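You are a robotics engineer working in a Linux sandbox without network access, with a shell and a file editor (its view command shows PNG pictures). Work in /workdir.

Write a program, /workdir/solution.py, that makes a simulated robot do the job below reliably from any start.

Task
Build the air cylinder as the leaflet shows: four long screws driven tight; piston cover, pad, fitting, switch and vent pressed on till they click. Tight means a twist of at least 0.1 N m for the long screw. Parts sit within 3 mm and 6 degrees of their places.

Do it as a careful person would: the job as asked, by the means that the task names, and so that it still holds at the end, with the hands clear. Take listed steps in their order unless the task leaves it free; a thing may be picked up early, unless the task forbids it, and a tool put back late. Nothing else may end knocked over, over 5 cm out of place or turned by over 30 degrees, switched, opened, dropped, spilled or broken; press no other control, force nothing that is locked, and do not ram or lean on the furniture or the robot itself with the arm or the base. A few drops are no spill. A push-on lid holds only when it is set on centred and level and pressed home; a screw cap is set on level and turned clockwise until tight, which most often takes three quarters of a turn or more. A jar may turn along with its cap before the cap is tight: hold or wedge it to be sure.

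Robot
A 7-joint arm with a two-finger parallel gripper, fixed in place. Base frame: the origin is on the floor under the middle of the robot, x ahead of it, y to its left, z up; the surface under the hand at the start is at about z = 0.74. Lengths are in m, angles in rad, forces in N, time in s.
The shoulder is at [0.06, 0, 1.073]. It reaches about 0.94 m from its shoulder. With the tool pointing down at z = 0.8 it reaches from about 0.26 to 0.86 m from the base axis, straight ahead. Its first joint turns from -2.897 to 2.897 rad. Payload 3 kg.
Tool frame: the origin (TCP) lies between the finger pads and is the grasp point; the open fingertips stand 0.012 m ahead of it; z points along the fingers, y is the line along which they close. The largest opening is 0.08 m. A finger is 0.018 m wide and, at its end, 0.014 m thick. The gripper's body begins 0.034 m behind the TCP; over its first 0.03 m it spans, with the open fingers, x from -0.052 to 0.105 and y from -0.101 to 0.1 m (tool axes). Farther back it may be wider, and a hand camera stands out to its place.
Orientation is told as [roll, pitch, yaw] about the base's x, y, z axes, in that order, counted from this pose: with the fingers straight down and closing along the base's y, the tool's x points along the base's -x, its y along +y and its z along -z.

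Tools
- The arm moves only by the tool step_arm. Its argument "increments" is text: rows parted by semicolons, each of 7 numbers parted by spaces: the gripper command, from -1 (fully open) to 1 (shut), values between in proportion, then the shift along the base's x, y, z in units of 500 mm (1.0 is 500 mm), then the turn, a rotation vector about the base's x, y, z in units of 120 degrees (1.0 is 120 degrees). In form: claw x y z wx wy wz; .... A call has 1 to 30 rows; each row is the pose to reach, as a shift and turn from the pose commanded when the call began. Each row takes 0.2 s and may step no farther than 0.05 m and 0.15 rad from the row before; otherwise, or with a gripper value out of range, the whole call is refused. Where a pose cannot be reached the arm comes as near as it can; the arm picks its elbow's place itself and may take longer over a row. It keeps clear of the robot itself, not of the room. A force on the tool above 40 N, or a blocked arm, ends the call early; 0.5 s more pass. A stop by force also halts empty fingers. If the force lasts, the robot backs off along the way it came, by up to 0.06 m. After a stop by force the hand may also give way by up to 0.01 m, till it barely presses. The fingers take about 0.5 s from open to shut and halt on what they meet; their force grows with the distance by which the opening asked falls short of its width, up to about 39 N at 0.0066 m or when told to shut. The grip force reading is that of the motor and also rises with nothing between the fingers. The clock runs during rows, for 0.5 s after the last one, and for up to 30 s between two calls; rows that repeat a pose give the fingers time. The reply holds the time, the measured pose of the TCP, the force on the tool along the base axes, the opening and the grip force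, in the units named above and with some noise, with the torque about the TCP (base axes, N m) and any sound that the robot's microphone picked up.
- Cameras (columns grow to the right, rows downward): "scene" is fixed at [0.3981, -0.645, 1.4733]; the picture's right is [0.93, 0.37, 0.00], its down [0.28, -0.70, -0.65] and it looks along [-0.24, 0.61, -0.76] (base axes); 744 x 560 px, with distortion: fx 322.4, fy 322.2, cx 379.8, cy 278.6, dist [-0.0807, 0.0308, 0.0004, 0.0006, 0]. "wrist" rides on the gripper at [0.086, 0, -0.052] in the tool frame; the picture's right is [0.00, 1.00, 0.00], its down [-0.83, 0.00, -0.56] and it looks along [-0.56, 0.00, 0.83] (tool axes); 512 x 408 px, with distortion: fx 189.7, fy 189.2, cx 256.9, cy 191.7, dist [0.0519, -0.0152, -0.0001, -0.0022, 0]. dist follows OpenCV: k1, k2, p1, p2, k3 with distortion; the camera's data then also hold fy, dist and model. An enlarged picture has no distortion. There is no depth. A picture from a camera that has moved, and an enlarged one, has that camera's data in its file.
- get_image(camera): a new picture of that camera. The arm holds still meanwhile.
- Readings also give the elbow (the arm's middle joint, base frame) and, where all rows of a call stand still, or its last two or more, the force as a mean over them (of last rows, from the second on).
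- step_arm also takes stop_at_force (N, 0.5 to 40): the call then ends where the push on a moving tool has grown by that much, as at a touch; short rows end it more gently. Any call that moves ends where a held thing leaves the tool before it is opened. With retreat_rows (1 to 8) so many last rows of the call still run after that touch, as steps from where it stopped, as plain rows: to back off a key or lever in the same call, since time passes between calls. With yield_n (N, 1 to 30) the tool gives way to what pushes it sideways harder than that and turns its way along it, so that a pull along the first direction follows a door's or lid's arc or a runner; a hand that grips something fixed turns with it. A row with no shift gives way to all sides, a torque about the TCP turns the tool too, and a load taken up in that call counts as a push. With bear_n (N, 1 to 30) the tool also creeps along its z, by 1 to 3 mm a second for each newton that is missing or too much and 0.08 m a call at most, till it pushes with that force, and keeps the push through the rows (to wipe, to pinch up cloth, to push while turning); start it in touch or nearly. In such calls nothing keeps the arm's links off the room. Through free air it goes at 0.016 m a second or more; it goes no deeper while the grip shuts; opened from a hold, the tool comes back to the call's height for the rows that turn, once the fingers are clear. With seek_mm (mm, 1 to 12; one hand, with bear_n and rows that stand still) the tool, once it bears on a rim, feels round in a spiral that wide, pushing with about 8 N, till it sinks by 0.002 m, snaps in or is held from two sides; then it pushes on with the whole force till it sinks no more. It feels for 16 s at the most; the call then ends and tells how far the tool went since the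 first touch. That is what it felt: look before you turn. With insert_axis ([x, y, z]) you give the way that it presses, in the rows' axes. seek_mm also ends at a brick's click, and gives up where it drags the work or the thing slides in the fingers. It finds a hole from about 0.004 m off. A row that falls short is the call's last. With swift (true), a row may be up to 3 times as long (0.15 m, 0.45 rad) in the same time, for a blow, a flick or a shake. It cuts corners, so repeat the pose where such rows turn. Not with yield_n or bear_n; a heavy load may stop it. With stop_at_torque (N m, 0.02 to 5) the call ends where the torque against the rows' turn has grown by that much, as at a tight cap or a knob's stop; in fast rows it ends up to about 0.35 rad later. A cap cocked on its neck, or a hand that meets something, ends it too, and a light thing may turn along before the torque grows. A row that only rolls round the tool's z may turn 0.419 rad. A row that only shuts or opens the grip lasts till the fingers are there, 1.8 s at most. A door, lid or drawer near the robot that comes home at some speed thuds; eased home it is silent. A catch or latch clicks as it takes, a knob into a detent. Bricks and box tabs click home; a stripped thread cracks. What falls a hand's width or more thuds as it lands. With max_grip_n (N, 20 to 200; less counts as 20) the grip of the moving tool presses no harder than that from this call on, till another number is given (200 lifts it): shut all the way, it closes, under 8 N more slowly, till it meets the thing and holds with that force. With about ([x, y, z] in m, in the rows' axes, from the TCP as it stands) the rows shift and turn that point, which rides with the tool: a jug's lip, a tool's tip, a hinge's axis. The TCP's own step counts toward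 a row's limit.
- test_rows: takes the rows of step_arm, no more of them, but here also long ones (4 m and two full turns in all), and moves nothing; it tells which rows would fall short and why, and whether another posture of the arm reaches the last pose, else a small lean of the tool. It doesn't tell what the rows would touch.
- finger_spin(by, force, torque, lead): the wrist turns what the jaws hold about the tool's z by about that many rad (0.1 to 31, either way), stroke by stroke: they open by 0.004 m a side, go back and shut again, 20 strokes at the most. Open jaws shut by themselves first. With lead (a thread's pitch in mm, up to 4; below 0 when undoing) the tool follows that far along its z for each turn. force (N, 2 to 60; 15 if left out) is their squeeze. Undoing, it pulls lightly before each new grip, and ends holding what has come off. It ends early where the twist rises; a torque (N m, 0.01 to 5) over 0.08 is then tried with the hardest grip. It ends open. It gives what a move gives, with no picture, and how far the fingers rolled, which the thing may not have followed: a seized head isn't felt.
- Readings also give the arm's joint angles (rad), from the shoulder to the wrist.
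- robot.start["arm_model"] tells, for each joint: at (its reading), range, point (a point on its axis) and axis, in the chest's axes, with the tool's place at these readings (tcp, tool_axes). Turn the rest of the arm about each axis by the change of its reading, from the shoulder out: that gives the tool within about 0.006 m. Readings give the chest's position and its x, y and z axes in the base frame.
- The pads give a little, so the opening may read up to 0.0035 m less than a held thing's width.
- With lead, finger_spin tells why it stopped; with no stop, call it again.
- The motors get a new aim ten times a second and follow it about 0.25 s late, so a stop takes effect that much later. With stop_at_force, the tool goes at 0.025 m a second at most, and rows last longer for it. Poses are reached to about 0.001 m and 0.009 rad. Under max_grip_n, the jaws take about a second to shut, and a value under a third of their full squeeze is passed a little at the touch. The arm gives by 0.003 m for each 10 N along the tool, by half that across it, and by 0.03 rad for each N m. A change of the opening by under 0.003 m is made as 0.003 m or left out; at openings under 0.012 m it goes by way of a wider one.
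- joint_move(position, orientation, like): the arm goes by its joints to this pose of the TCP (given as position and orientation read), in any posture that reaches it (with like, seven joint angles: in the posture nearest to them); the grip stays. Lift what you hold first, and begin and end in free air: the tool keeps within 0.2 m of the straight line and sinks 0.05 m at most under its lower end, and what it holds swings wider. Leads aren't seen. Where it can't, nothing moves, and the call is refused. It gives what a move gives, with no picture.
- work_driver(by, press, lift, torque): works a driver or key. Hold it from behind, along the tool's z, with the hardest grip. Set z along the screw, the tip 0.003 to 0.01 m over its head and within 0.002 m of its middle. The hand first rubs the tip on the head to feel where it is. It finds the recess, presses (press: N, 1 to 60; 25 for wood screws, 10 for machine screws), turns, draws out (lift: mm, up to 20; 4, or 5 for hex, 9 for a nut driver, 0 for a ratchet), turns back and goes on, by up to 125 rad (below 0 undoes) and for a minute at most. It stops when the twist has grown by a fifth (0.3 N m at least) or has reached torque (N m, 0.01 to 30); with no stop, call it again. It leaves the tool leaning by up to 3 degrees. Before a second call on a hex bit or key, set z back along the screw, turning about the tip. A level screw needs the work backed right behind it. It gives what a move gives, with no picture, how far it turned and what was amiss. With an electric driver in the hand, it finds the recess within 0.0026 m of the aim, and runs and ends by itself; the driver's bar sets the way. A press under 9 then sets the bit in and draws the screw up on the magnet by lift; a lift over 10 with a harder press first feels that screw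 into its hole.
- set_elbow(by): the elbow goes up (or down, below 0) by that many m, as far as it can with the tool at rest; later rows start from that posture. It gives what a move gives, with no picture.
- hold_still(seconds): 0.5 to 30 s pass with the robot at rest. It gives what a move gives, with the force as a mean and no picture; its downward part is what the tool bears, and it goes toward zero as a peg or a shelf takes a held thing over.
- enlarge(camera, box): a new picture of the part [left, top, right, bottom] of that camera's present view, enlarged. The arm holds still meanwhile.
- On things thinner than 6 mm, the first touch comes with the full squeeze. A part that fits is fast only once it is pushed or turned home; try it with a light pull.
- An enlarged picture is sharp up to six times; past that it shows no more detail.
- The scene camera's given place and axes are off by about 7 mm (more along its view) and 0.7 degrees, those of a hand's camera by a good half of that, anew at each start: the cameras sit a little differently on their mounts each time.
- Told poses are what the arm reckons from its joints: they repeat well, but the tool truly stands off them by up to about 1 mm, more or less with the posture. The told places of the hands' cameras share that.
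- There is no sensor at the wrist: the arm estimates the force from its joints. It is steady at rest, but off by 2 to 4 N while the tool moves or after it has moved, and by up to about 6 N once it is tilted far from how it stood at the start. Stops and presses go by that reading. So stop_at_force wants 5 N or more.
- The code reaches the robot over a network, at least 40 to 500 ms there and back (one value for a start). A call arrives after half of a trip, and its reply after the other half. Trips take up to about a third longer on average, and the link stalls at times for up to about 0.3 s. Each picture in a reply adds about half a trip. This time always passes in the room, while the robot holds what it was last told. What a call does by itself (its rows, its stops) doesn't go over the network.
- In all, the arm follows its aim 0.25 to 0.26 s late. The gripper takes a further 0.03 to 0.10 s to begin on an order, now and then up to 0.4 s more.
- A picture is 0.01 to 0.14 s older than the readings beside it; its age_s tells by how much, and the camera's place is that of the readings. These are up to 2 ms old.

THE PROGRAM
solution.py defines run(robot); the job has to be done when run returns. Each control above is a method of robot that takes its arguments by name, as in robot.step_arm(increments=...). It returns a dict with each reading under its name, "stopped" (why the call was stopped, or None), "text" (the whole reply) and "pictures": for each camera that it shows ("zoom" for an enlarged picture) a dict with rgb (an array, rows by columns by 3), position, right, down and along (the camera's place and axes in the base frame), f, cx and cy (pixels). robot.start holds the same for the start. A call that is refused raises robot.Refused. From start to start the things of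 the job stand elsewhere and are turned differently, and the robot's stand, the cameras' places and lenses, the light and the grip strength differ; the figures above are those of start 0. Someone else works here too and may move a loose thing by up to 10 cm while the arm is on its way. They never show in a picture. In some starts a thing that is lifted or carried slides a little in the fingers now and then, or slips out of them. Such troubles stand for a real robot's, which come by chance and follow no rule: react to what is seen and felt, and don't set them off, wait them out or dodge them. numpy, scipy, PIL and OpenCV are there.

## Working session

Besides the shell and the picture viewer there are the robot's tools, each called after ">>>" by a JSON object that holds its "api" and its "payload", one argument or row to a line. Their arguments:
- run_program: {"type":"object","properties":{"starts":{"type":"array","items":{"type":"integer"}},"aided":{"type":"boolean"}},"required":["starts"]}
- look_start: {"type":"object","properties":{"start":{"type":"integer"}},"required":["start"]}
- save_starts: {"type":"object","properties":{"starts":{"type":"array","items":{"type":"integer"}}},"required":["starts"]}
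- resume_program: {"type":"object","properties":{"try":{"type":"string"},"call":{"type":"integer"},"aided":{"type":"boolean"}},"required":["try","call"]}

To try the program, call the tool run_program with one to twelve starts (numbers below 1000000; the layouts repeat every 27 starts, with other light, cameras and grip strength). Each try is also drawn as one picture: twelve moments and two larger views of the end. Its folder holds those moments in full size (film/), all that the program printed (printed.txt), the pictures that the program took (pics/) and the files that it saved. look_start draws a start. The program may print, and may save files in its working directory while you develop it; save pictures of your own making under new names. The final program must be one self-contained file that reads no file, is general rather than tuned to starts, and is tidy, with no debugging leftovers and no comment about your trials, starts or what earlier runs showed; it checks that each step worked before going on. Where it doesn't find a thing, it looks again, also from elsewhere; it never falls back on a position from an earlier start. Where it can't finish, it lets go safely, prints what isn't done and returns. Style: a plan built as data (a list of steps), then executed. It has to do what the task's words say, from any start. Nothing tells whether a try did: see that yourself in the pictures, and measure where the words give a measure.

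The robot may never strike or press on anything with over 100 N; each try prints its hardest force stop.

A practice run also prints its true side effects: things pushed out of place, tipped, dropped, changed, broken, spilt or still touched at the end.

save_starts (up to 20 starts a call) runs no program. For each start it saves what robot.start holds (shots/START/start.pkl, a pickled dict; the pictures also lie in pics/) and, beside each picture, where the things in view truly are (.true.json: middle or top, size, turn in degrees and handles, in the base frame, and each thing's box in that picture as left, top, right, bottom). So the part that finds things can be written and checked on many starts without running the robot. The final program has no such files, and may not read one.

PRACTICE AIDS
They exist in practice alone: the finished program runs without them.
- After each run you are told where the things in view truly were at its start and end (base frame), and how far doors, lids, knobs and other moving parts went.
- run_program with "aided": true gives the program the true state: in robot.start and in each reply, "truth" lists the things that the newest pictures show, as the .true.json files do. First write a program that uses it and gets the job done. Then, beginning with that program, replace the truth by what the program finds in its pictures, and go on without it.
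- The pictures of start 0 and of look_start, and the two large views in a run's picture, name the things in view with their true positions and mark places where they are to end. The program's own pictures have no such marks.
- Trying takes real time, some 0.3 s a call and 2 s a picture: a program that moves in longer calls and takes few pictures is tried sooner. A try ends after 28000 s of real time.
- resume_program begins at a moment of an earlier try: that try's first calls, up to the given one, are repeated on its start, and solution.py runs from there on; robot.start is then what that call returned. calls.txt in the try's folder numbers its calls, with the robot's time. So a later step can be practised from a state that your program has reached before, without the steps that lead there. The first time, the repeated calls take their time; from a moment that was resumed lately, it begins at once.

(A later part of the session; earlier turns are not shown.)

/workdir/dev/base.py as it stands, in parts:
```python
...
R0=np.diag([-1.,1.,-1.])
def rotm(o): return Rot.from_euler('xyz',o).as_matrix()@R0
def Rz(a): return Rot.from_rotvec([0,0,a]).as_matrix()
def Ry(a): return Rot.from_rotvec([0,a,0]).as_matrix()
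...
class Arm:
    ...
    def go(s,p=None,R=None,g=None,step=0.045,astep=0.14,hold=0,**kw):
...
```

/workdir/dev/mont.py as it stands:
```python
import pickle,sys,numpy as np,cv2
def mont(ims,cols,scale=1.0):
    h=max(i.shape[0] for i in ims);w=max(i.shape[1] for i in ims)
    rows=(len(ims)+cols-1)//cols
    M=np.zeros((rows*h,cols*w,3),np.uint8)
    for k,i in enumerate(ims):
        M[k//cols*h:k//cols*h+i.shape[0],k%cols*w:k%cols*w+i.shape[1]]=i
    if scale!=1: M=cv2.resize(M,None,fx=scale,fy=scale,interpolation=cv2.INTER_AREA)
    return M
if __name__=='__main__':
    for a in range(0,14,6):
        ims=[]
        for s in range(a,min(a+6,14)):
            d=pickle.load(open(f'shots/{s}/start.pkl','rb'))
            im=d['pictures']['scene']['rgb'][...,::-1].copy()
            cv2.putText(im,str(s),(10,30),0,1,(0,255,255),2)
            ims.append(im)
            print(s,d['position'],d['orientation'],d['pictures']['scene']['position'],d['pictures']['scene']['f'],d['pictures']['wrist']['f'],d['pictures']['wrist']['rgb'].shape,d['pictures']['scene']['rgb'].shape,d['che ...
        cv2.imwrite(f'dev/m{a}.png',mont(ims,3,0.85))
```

View /workdir/dev/leaf.png

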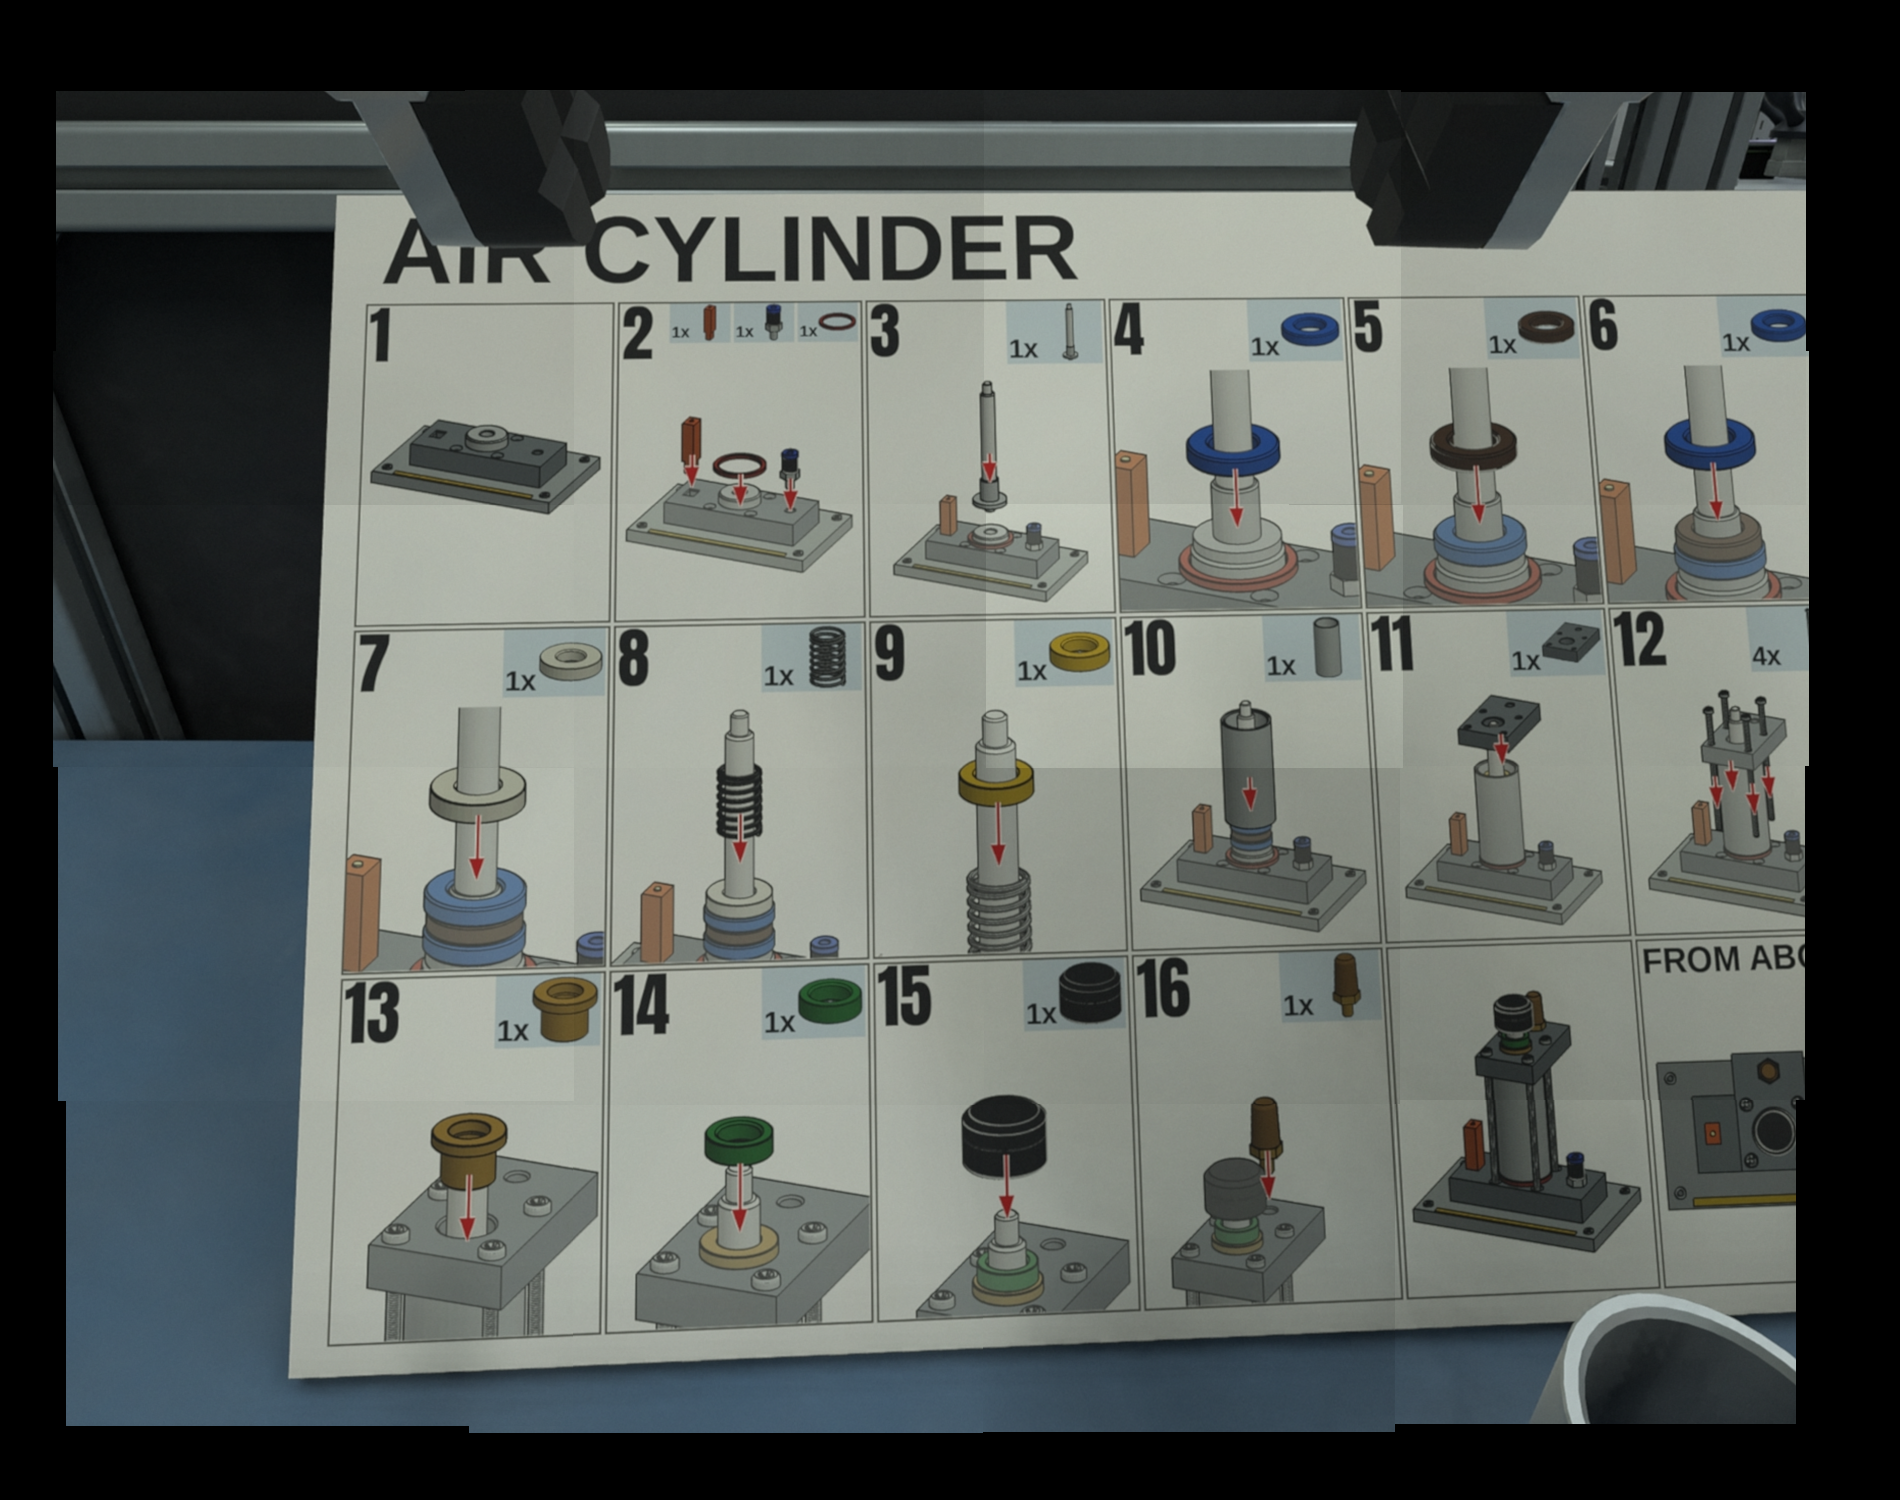

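```bash
cd /workdir; cat >> dev/base.py <<'E'
CAM_T=np.array([0.086,0,-0.052])
def cam_R():
    al=np.array([-0.5642,0,0.8256]); ri=np.array([0,1.,0]); return np.stack([ri,np.cross(al,ri),al],1)
def zoom_at(robot,a,P,half):
    w=robot.start['pictures']['wrist'] if 'wrist' in robot.start['pictures'] else WRIST
    R=rotm(a.last['orientation']); p=np.array(a.last['position'])
    Rc=R@cam_R(); c=p+R@CAM_T
    q=Rc.T@(np.array(P)-c)
    uv,_=cv2.projectPoints(q[None],np.zeros(3),np.zeros(3),np.array([[w['f'],0,w['cx']],[0,w['fy'],w['cy']],[0,0,1]]),np.array(w['dist']))
    u,v=uv.ravel(); h=max(half/q[2]*w['f'],34); hw=h*512/408
    u=np.clip(u,hw,512-hw); v=np.clip(v,h,408-h)
    r=robot.enlarge(camera='wrist',box=[int(u-hw),int(v-h),int(u+hw),int(v+h)])
    z=dict(r['pictures']['zoom']); z['tcp']=p; z['R']=R; z['truth']=r.get('truth')
    return z
WRIST=dict(f=189.7,fy=189.2,cx=256.9,cy=191.7,dist=[0.0519,-0.0152,-0.0001,-0.0022,0])
E
cat > dev/e1.py <<'E'
def run(robot):
    a=Arm(robot)
    out={}
    a.go([0.47,0.02,1.1])
    yaw=0.78
    def top(name,P,h,half,tilt=0.593,yaw=yaw,back=0.0):
        R=Rz(yaw)@Ry(tilt)@R0
        c=np.array(P)+[0,0,h]+Rz(yaw)@[-back,0,0]
        a.go(c-R@CAM_T,R)
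        out[name]=zoom_at(robot,a,P,half)
    top('fix',[0.47,0.355,0.77],0.26,0.10,tilt=0.3)
    top('fix2',[0.47,0.355,0.77],0.16,0.06,tilt=0.3)
    top('fix3',[0.47,0.355,0.77],0.16,0.06,tilt=0.0,back=0.10)
    top('cap',[0.485,0.201,0.76],0.18,0.08,tilt=0.3)
    top('gasket',[0.338,0.429,0.758],0.18,0.04,tilt=0.3)
    top('gasket2',[0.338,0.429,0.758],0.16,0.04,tilt=0.,back=0.10)
    top('switch',[0.28,0.56,0.76],0.25,0.10,tilt=0.3)
    top('switch2',[0.301,0.524,0.775],0.2,0.04,tilt=0.,back=0.12)
    top('rod',[0.427,0.562,0.818],0.22,0.08,tilt=-0.3,back=0.25)
    top('vent',[0.188,0.537,0.748],0.16,0.02,tilt=0.3)
    top('spring',[0.067,0.602,0.76],0.16,0.03,tilt=0.,back=0.10)
    top('magnet',[0.231,0.431,0.744],0.16,0.02,tilt=0.,back=0.05)
    a.go(a.p+[0,0,0.15])
    top('fitting',[0.521,0.455,0.748],0.26,0.02,tilt=0.3)
    top('barrel',[0.642,0.386,0.79],0.25,0.06,tilt=0.,back=0.12)
    top('drivers',[0.76,0.18,0.85],0.25,0.15,tilt=-0.3,back=0.3)
    top('screws',[0.66,0.10,0.82],0.25,0.08,tilt=-0.2,back=0.2)
    top('bush',[0.672,-0.024,0.751],0.25,0.02,tilt=0.,back=0.18)
    top('pad',[0.577,0.051,0.751],0.2,0.02,tilt=0.,back=0.15)
    pickle.dump(out,open('close.pkl','wb'))
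E
cat dev/base.py dev/e1.py > solution.py
```

```text
(no output)
```

>>> {"api": "run_program", "payload": {
  "starts": [4]
}}

```text
start 4: the program ran to its end; ended at 38 s after 38 calls; force stops 0; side effects: none; picture: runs/007_start4/film.png
truly, at the start (base frame, m): piston rod middle [0.427, 0.562, 0.818], turned 165.0 degrees; piston seal middle [0.6, 0.322, 0.744], turned 70.0 degrees; magnet ring middle [0.231, 0.431, 0.744], turned -41.0 degrees; piston seal middle [0.327, 0.818, 0.744], turned 50.0 degrees; return spring middle [0.067, 0.602, 0.76], turned -47.0 degrees; bumper ring middle [0.35, 0.72, 0.744], turned 15.0 degrees; barrel gasket middle [0.338, 0.429, 0.758], turned -22.0 degrees; cylinder barrel middle [0.642, 0.386, 0.79], turned 56.0 degrees; front cap middle [0.485, 0.201, 0.753], turned 88.0 degrees; rod bush middle [0.672, -0.024, 0.751], turned 115.0 degrees; piston cover middle [0.362, 0.628, 0.744], turned 48.0 degrees; stopper pad middle [0.577, 0.051, 0.751], turned -125.0 degrees; air fitting middle [0.521, 0.455, 0.748], turned 3.0 degrees; vent filter middle [0.188, 0.537, 0.748], turned 11.0 degrees; piston switch middle [0.301, 0.524, 0.775], turned -53.0 degrees; long screw middle [0.629, 0.141, 0.815], turned -45.0 degrees
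truly, at the end (base frame, m): piston rod middle [0.427, 0.562, 0.818], turned 165.0 degrees; magnet ring middle [0.231, 0.431, 0.744], turned -41.0 degrees; piston seal middle [0.327, 0.818, 0.744], turned 50.0 degrees; return spring middle [0.067, 0.602, 0.76], turned -47.0 degrees; bumper ring middle [0.35, 0.72, 0.744], turned 15.0 degrees; barrel gasket middle [0.338, 0.429, 0.758], turned -22.0 degrees; cylinder barrel middle [0.642, 0.386, 0.79], turned 56.0 degrees; front cap middle [0.485, 0.201, 0.753], turned 88.0 degrees; rod bush middle [0.672, -0.024, 0.751], turned 115.0 degrees; piston cover middle [0.362, 0.628, 0.744], turned 48.0 degrees; stopper pad middle [0.577, 0.051, 0.751], turned -125.0 degrees; air fitting middle [0.521, 0.455, 0.748], turned 3.0 degrees; vent filter middle [0.188, 0.537, 0.748], turned 11.0 degrees; piston switch middle [0.301, 0.524, 0.775], turned -53.0 degrees; long screw middle [0.629, 0.141, 0.815], turned -45.0 degrees; long screw middle [0.658, 0.113, 0.815], turned -45.0 degrees
```

```bash
cd /workdir; cat > dev/show.py <<'E'
import pickle,sys,cv2,numpy as np
sys.path.insert(0,'dev')
from mont import mont
d=pickle.load(open(sys.argv[1],'rb'))
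keys=sys.argv[2:] or list(d)
ims=[]
for k in keys:
    im=d[k]['rgb'][::-1,::-1,::-1].copy(); cv2.putText(im,k,(5,20),0,0.7,(0,255,255),2); ims.append(im)
cv2.imwrite('dev/show.png',mont(ims,3 if len(ims)>4 else 2))
E
python3 dev/show.py $(ls -d runs/*|tail -1)/close.pkl fix fix2 fix3 cap gasket gasket2 switch switch2 rod
```

```text
(no output)
```

View /workdir/dev/show.png

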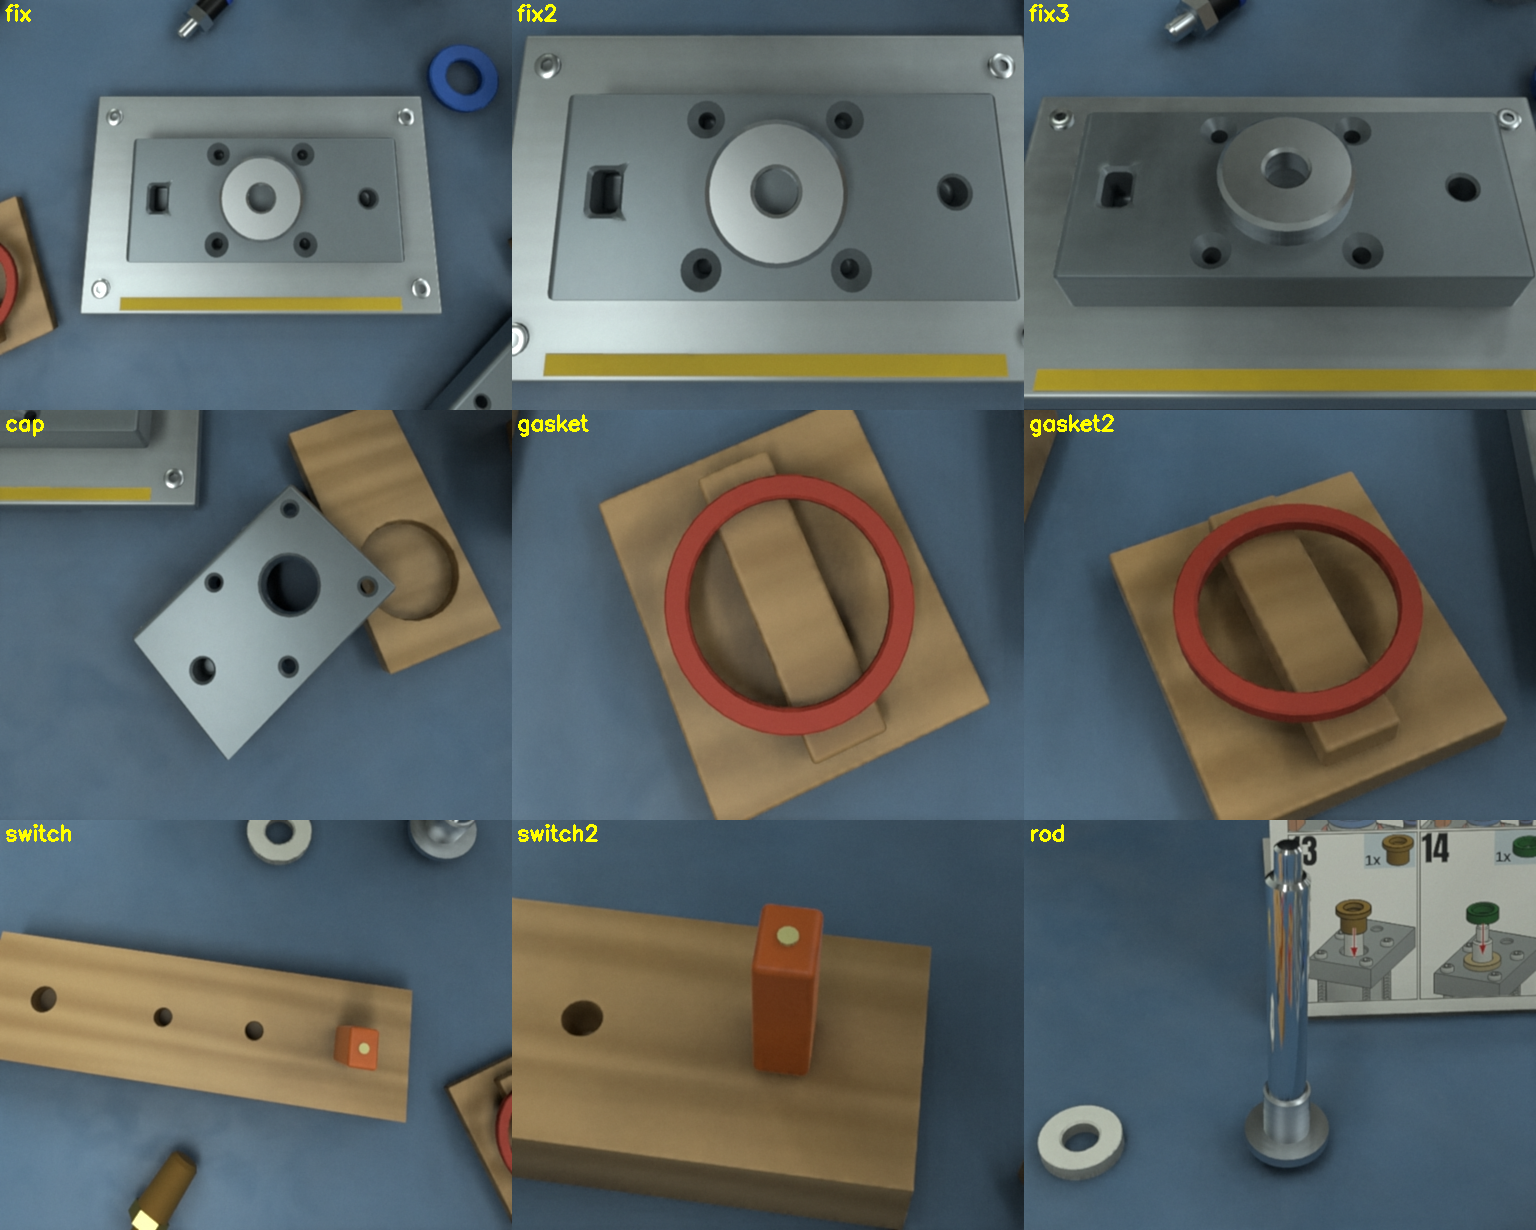

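```bash
cd /workdir; python3 dev/show.py $(ls -d runs/*|tail -1)/close.pkl vent spring magnet fitting barrel drivers screws bush pad
```

```text
(no output)
```

View /workdir/dev/show.png

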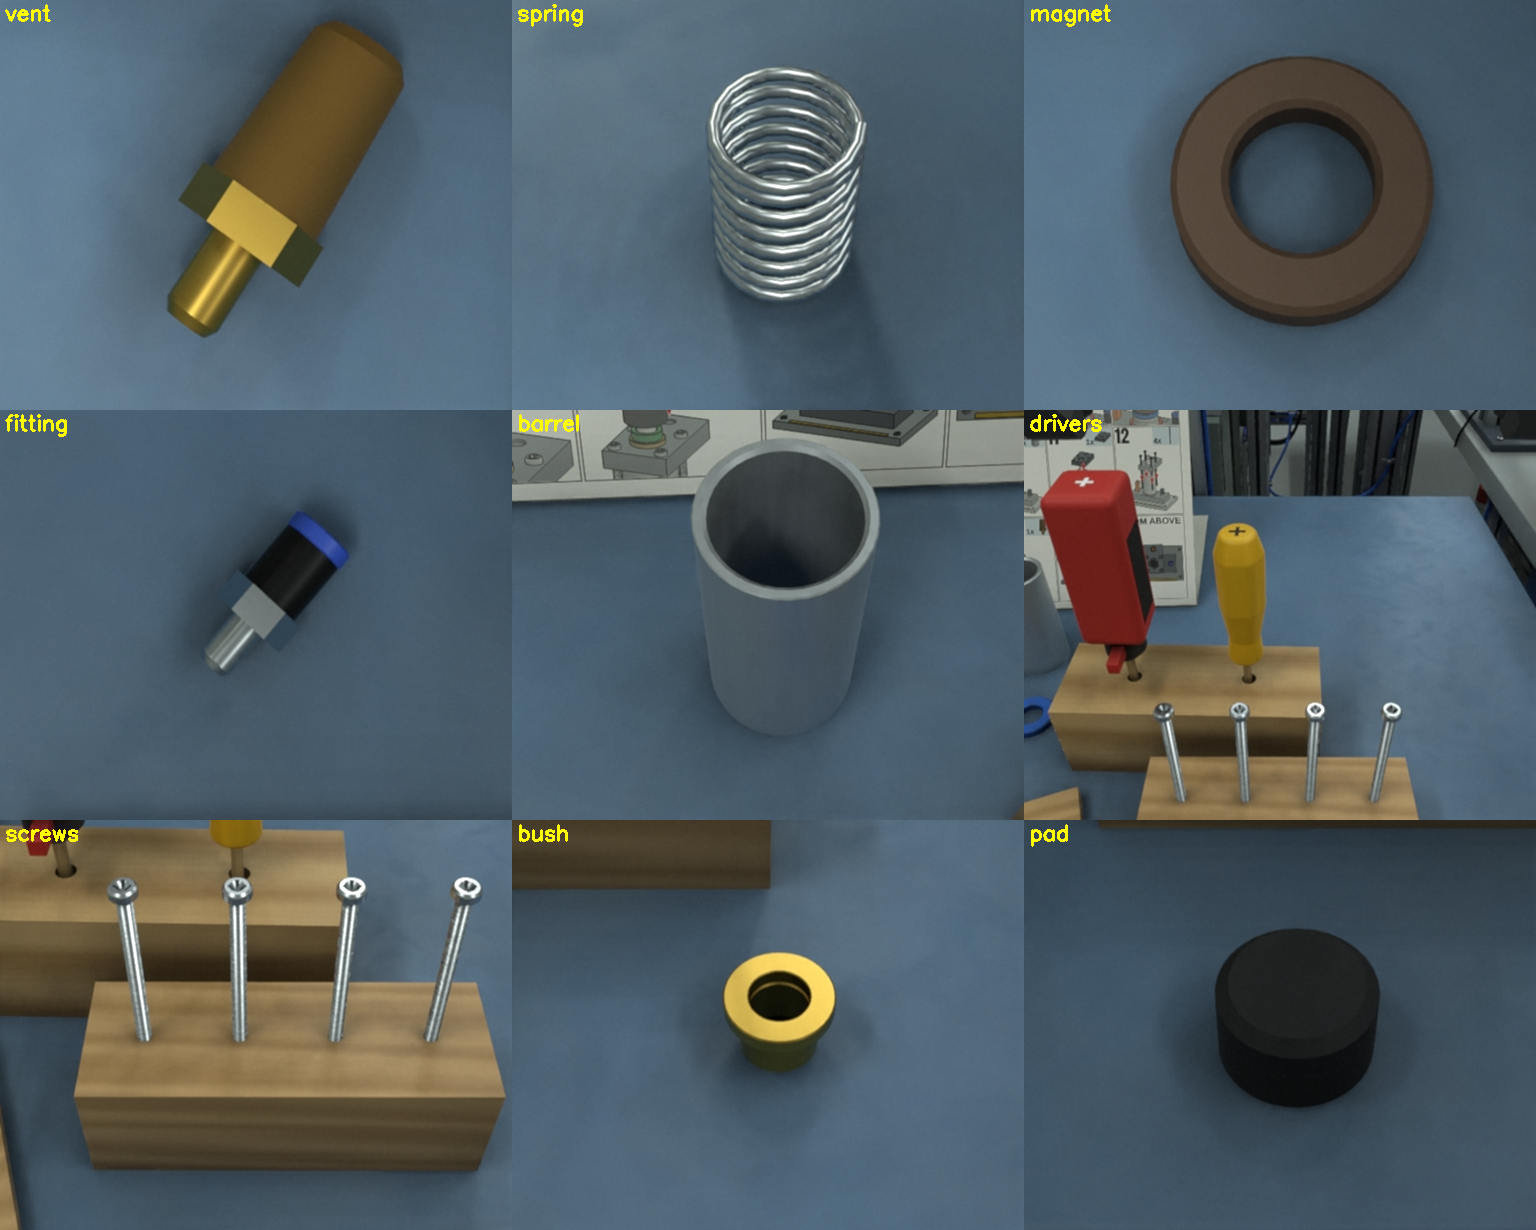

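```bash
cd /workdir
cat > dev/e1.py <<'E'
def scene_zoom(robot,P,half):
    w=robot.start['pictures']['scene']
    Rc=np.stack([w['right'],w['down'],w['along']],1); q=Rc.T@(np.array(P)-w['position'])
    uv,_=cv2.projectPoints(q[None],np.zeros(3),np.zeros(3),np.array([[w['f'],0,w['cx']],[0,w['fy'],w['cy']],[0,0,1]]),np.array(w['dist']))
    u,v=uv.ravel(); h=max(half/q[2]*w['f'],47); hw=h*744/560
    u=np.clip(u,hw,744-hw); v=np.clip(v,h,560-h)
    r=robot.enlarge(camera='scene',box=[int(u-hw),int(v-h),int(u+hw),int(v+h)])
    return dict(r['pictures']['zoom'])
def run(robot):
    a=Arm(robot)
    out={}
    w=robot.start['pictures']['scene']
    P=np.array([0.42,-0.12,1.15])
    a.go(P)
    c=np.array(w['position'])
    # y of tool toward camera
    v=P+[0,0,0.06]-c; v/=np.linalg.norm(v)
    z=np.array([0,0,-1.]); z-=v*(z@v); z/=np.linalg.norm(z)
    R=np.stack([np.cross(v,z),v,z],1)
    def shot(n,half,off=0.08):
        z=scene_zoom(robot,a.p-a.R[:,2]*off,half); z['tcp']=np.array(a.last['position']); z['R']=rotm(a.last['orientation']); z['q']=a.last['joint angles']; out[n]=z
    a.go(P,R); shot('side',0.12); shot('side2',0.2,0.15); shot('side3',0.05,0.02)
    a.go(P,R@Rz(np.pi/2)); shot('front',0.12); shot('front2',0.05,0.02)
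    a.go(P,R@Rz(-np.pi/2)); shot('back',0.12)
    a.go(P,R@Rz(-np.pi/4)); shot('pad',0.04,0.0)
    a.go(P,R0)
    out['w0']=robot.get_image(camera='wrist')['pictures']['wrist']
    out['wl']=robot.enlarge(camera='wrist',box=[120,235,220,315])['pictures']['zoom']
    a.go(g=0.5,hold=3)
    out['wm']=robot.enlarge(camera='wrist',box=[206,235,306,315])['pictures']['zoom']
    print(a.last['gripper_width'])
    a.go(g=1,hold=3)
    out['wc']=robot.enlarge(camera='wrist',box=[206,235,306,315])['pictures']['zoom']
    print(a.last['gripper_width'])
    pickle.dump(out,open('close.pkl','wb'))
E
cat dev/base.py dev/e1.py > solution.py
```

```text
(no output)
```

>>> {"api": "run_program", "payload": {
  "starts": [4]
}}

```text
start 4: the program ran to its end; ended at 20 s after 19 calls; force stops 0; side effects: none; picture: runs/008_start4/film.png
truly, at the start (base frame, m): piston rod middle [0.427, 0.562, 0.818], turned 165.0 degrees; piston seal middle [0.6, 0.322, 0.744], turned 70.0 degrees; magnet ring middle [0.231, 0.431, 0.744], turned -41.0 degrees; piston seal middle [0.327, 0.818, 0.744], turned 50.0 degrees; return spring middle [0.067, 0.602, 0.76], turned -47.0 degrees; bumper ring middle [0.35, 0.72, 0.744], turned 15.0 degrees; barrel gasket middle [0.338, 0.429, 0.758], turned -22.0 degrees; cylinder barrel middle [0.642, 0.386, 0.79], turned 56.0 degrees; front cap middle [0.485, 0.201, 0.753], turned 88.0 degrees; rod bush middle [0.672, -0.024, 0.751], turned 115.0 degrees; piston cover middle [0.362, 0.628, 0.744], turned 48.0 degrees; stopper pad middle [0.577, 0.051, 0.751], turned -125.0 degrees; air fitting middle [0.521, 0.455, 0.748], turned 3.0 degrees; vent filter middle [0.188, 0.537, 0.748], turned 11.0 degrees; piston switch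 middle [0.301, 0.524, 0.775], turned -53.0 degrees; long screw middle [0.629, 0.141, 0.815], turned -45.0 degrees
truly, at the end (base frame, m): piston rod middle [0.427, 0.562, 0.818], turned 165.0 degrees; piston seal middle [0.6, 0.322, 0.744], turned 70.0 degrees; magnet ring middle [0.231, 0.431, 0.744], turned -41.0 degrees; piston seal middle [0.327, 0.818, 0.744], turned 50.0 degrees; return spring middle [0.067, 0.602, 0.76], turned -47.0 degrees; bumper ring middle [0.35, 0.72, 0.744], turned 15.0 degrees; barrel gasket middle [0.338, 0.429, 0.758], turned -22.0 degrees; cylinder barrel middle [0.642, 0.386, 0.79], turned 56.0 degrees; front cap middle [0.485, 0.201, 0.753], turned 88.0 degrees; rod bush middle [0.672, -0.024, 0.751], turned 115.0 degrees; piston cover middle [0.362, 0.628, 0.744], turned 48.0 degrees; stopper pad middle [0.577, 0.051, 0.751], turned -125.0 degrees; air fitting middle [0.521, 0.455, 0.748], turned 3.0 degrees; vent filter middle [0.188, 0.537, 0.748], turned 11.0 degrees; piston switch middle [0.301, 0.524, 0.775], turned -53.0 degrees; long screw middle [0.629, 0.141, 0.815], turned -45.0 degrees
0.02
0.0
```

```bash
cd /workdir; cat > dev/hand.py <<'E'
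import pickle,sys,cv2,numpy as np,glob
sys.path.insert(0,'dev')
from mont import mont
d=pickle.load(open(sorted(glob.glob('runs/*'))[-1]+'/close.pkl','rb'))
ims=[]
for k in ['side','side2','side3','front','front2','back']:
    z=d[k]; im=z['rgb'][...,::-1].copy()
    Rc=np.stack([z['right'],z['down'],z['along']],1)
    def pr(pt):
        q=Rc.T@(z['tcp']+z['R']@np.array(pt)-z['position']); return (int(z['cx']+z['f']*q[0]/q[2]),int(z['cy']+z['f']*q[1]/q[2]))
    ax=0 if k.startswith('side') else 1
    for u in np.arange(-0.12,0.121,0.02):
        for zz in np.arange(-0.3,0.021,0.02):
            pt=[0,0,zz]; pt[ax]=u
            cv2.circle(im,pr(pt),2 if abs(u)>1e-6 and abs(zz)>1e-6 else 3,(0,0,255) if abs(u)>1e-6 and abs(zz)>1e-6 else (0,255,0),-1)
    ims.append(im)
cv2.imwrite('dev/show.png',mont(ims,3,0.85))
cv2.imwrite('dev/show2.png',mont([d[k]['rgb'][...,::-1] for k in ['pad','wl','wm','wc']],2,0.8))
E
python3 dev/hand.py
```

```text
(no output)
```

View /workdir/dev/show.png

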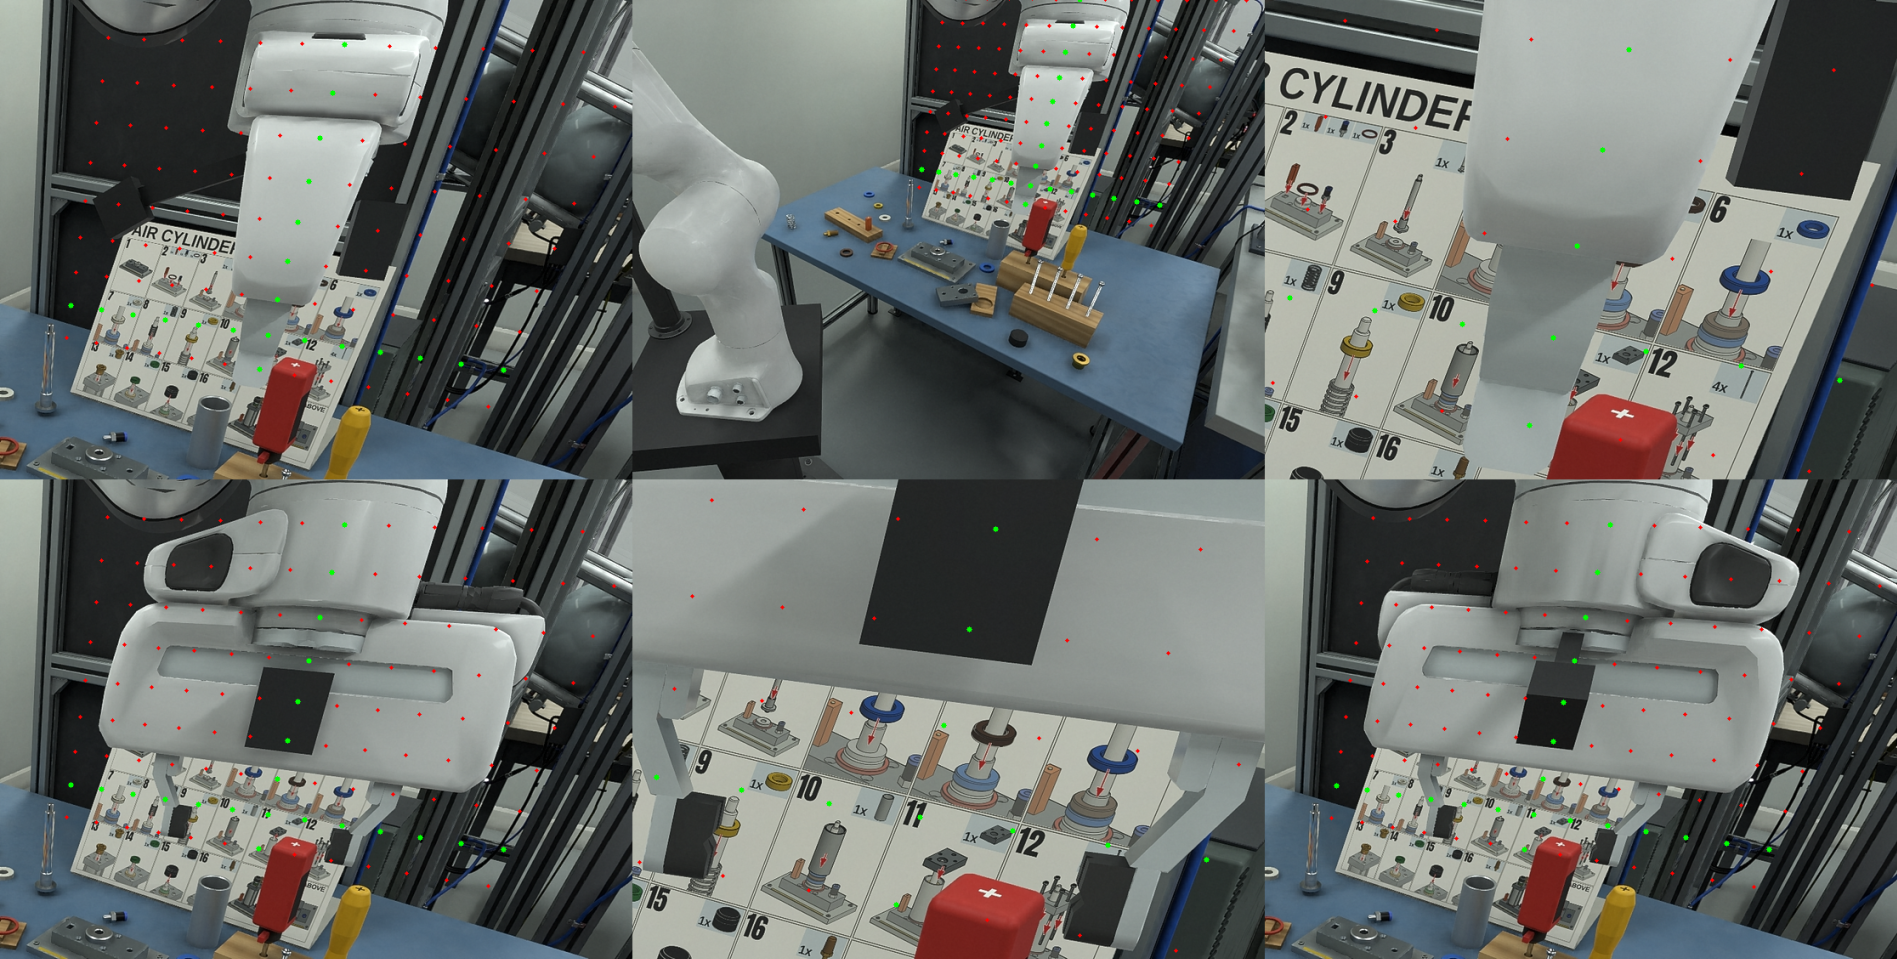

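View /workdir/dev/show2.png

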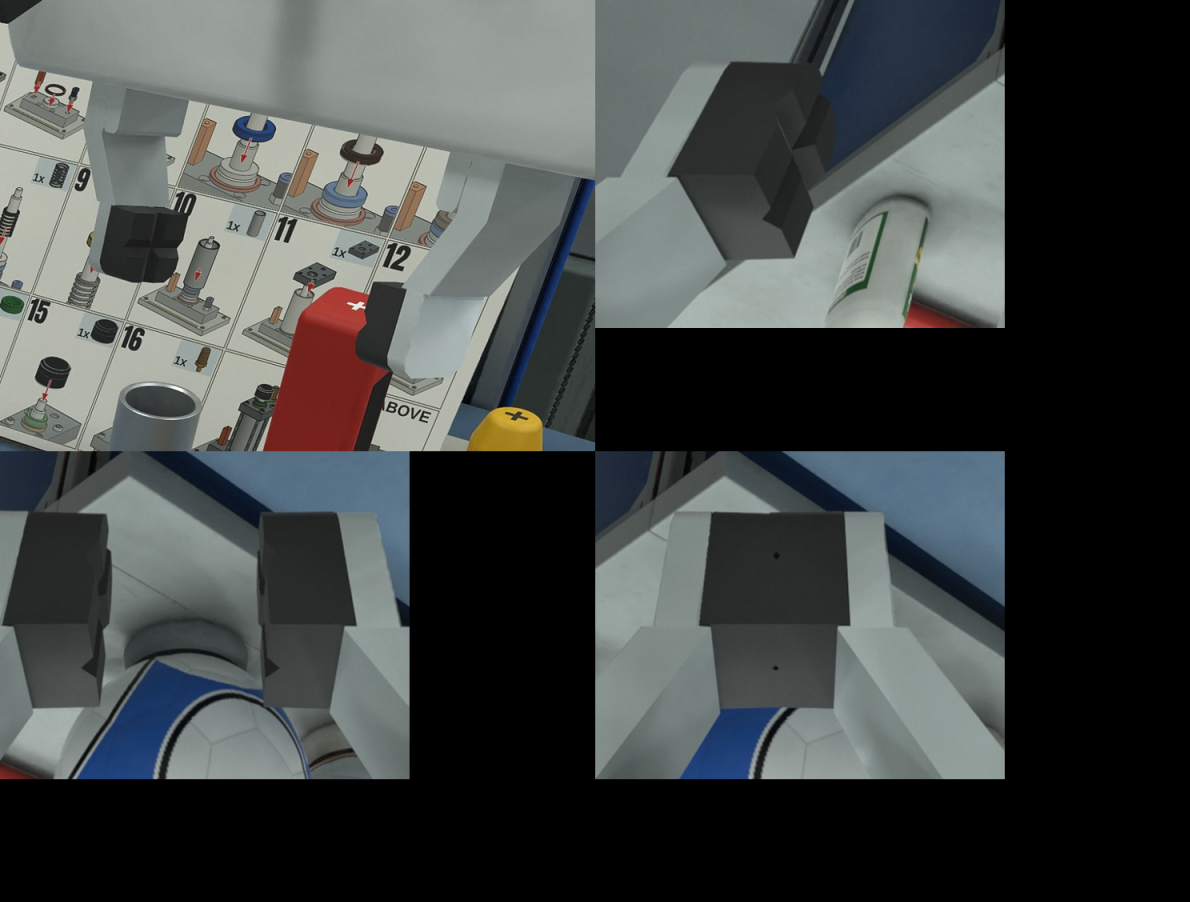

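```bash
cd /workdir
cat > dev/e1.py <<'E'
def run(robot):
    a=Arm(robot)
    out={'views':[],'log':[]}
    T={t['name']:np.array(t['centre']) for t in robot.start['truth']}
    g=T['barrel gasket']; az0=np.arctan2(g[1],g[0]-0.06)-0.3
    def pose(az,r,z,tilt):
        R=Rz(az)@Ry(tilt)@R0
        return np.array([0.06+r*np.cos(az),r*np.sin(az),z])-R@CAM_T,R
    a.go([a.p[0],a.p[1],1.15])
    for k,daz in enumerate((0,0.55,-0.55)):
        p,R=pose(az0+daz,0.53,1.24,0.35)
        r=a.go(p,R)
        out['log'].append((r['position'],r['orientation'],r['joint angles']))
        r=robot.enlarge(camera='wrist',box=[96,20,416,275])
        z=dict(r['pictures']['zoom']); z['truth']=r['truth']; z['tcp']=a.last['position']; z['ori']=a.last['orientation']
        out['views'].append(z)
    pickle.dump(out,open('sv.pkl','wb'))
E
cat dev/base.py dev/e1.py > solution.py
```

```text
(no output)
```

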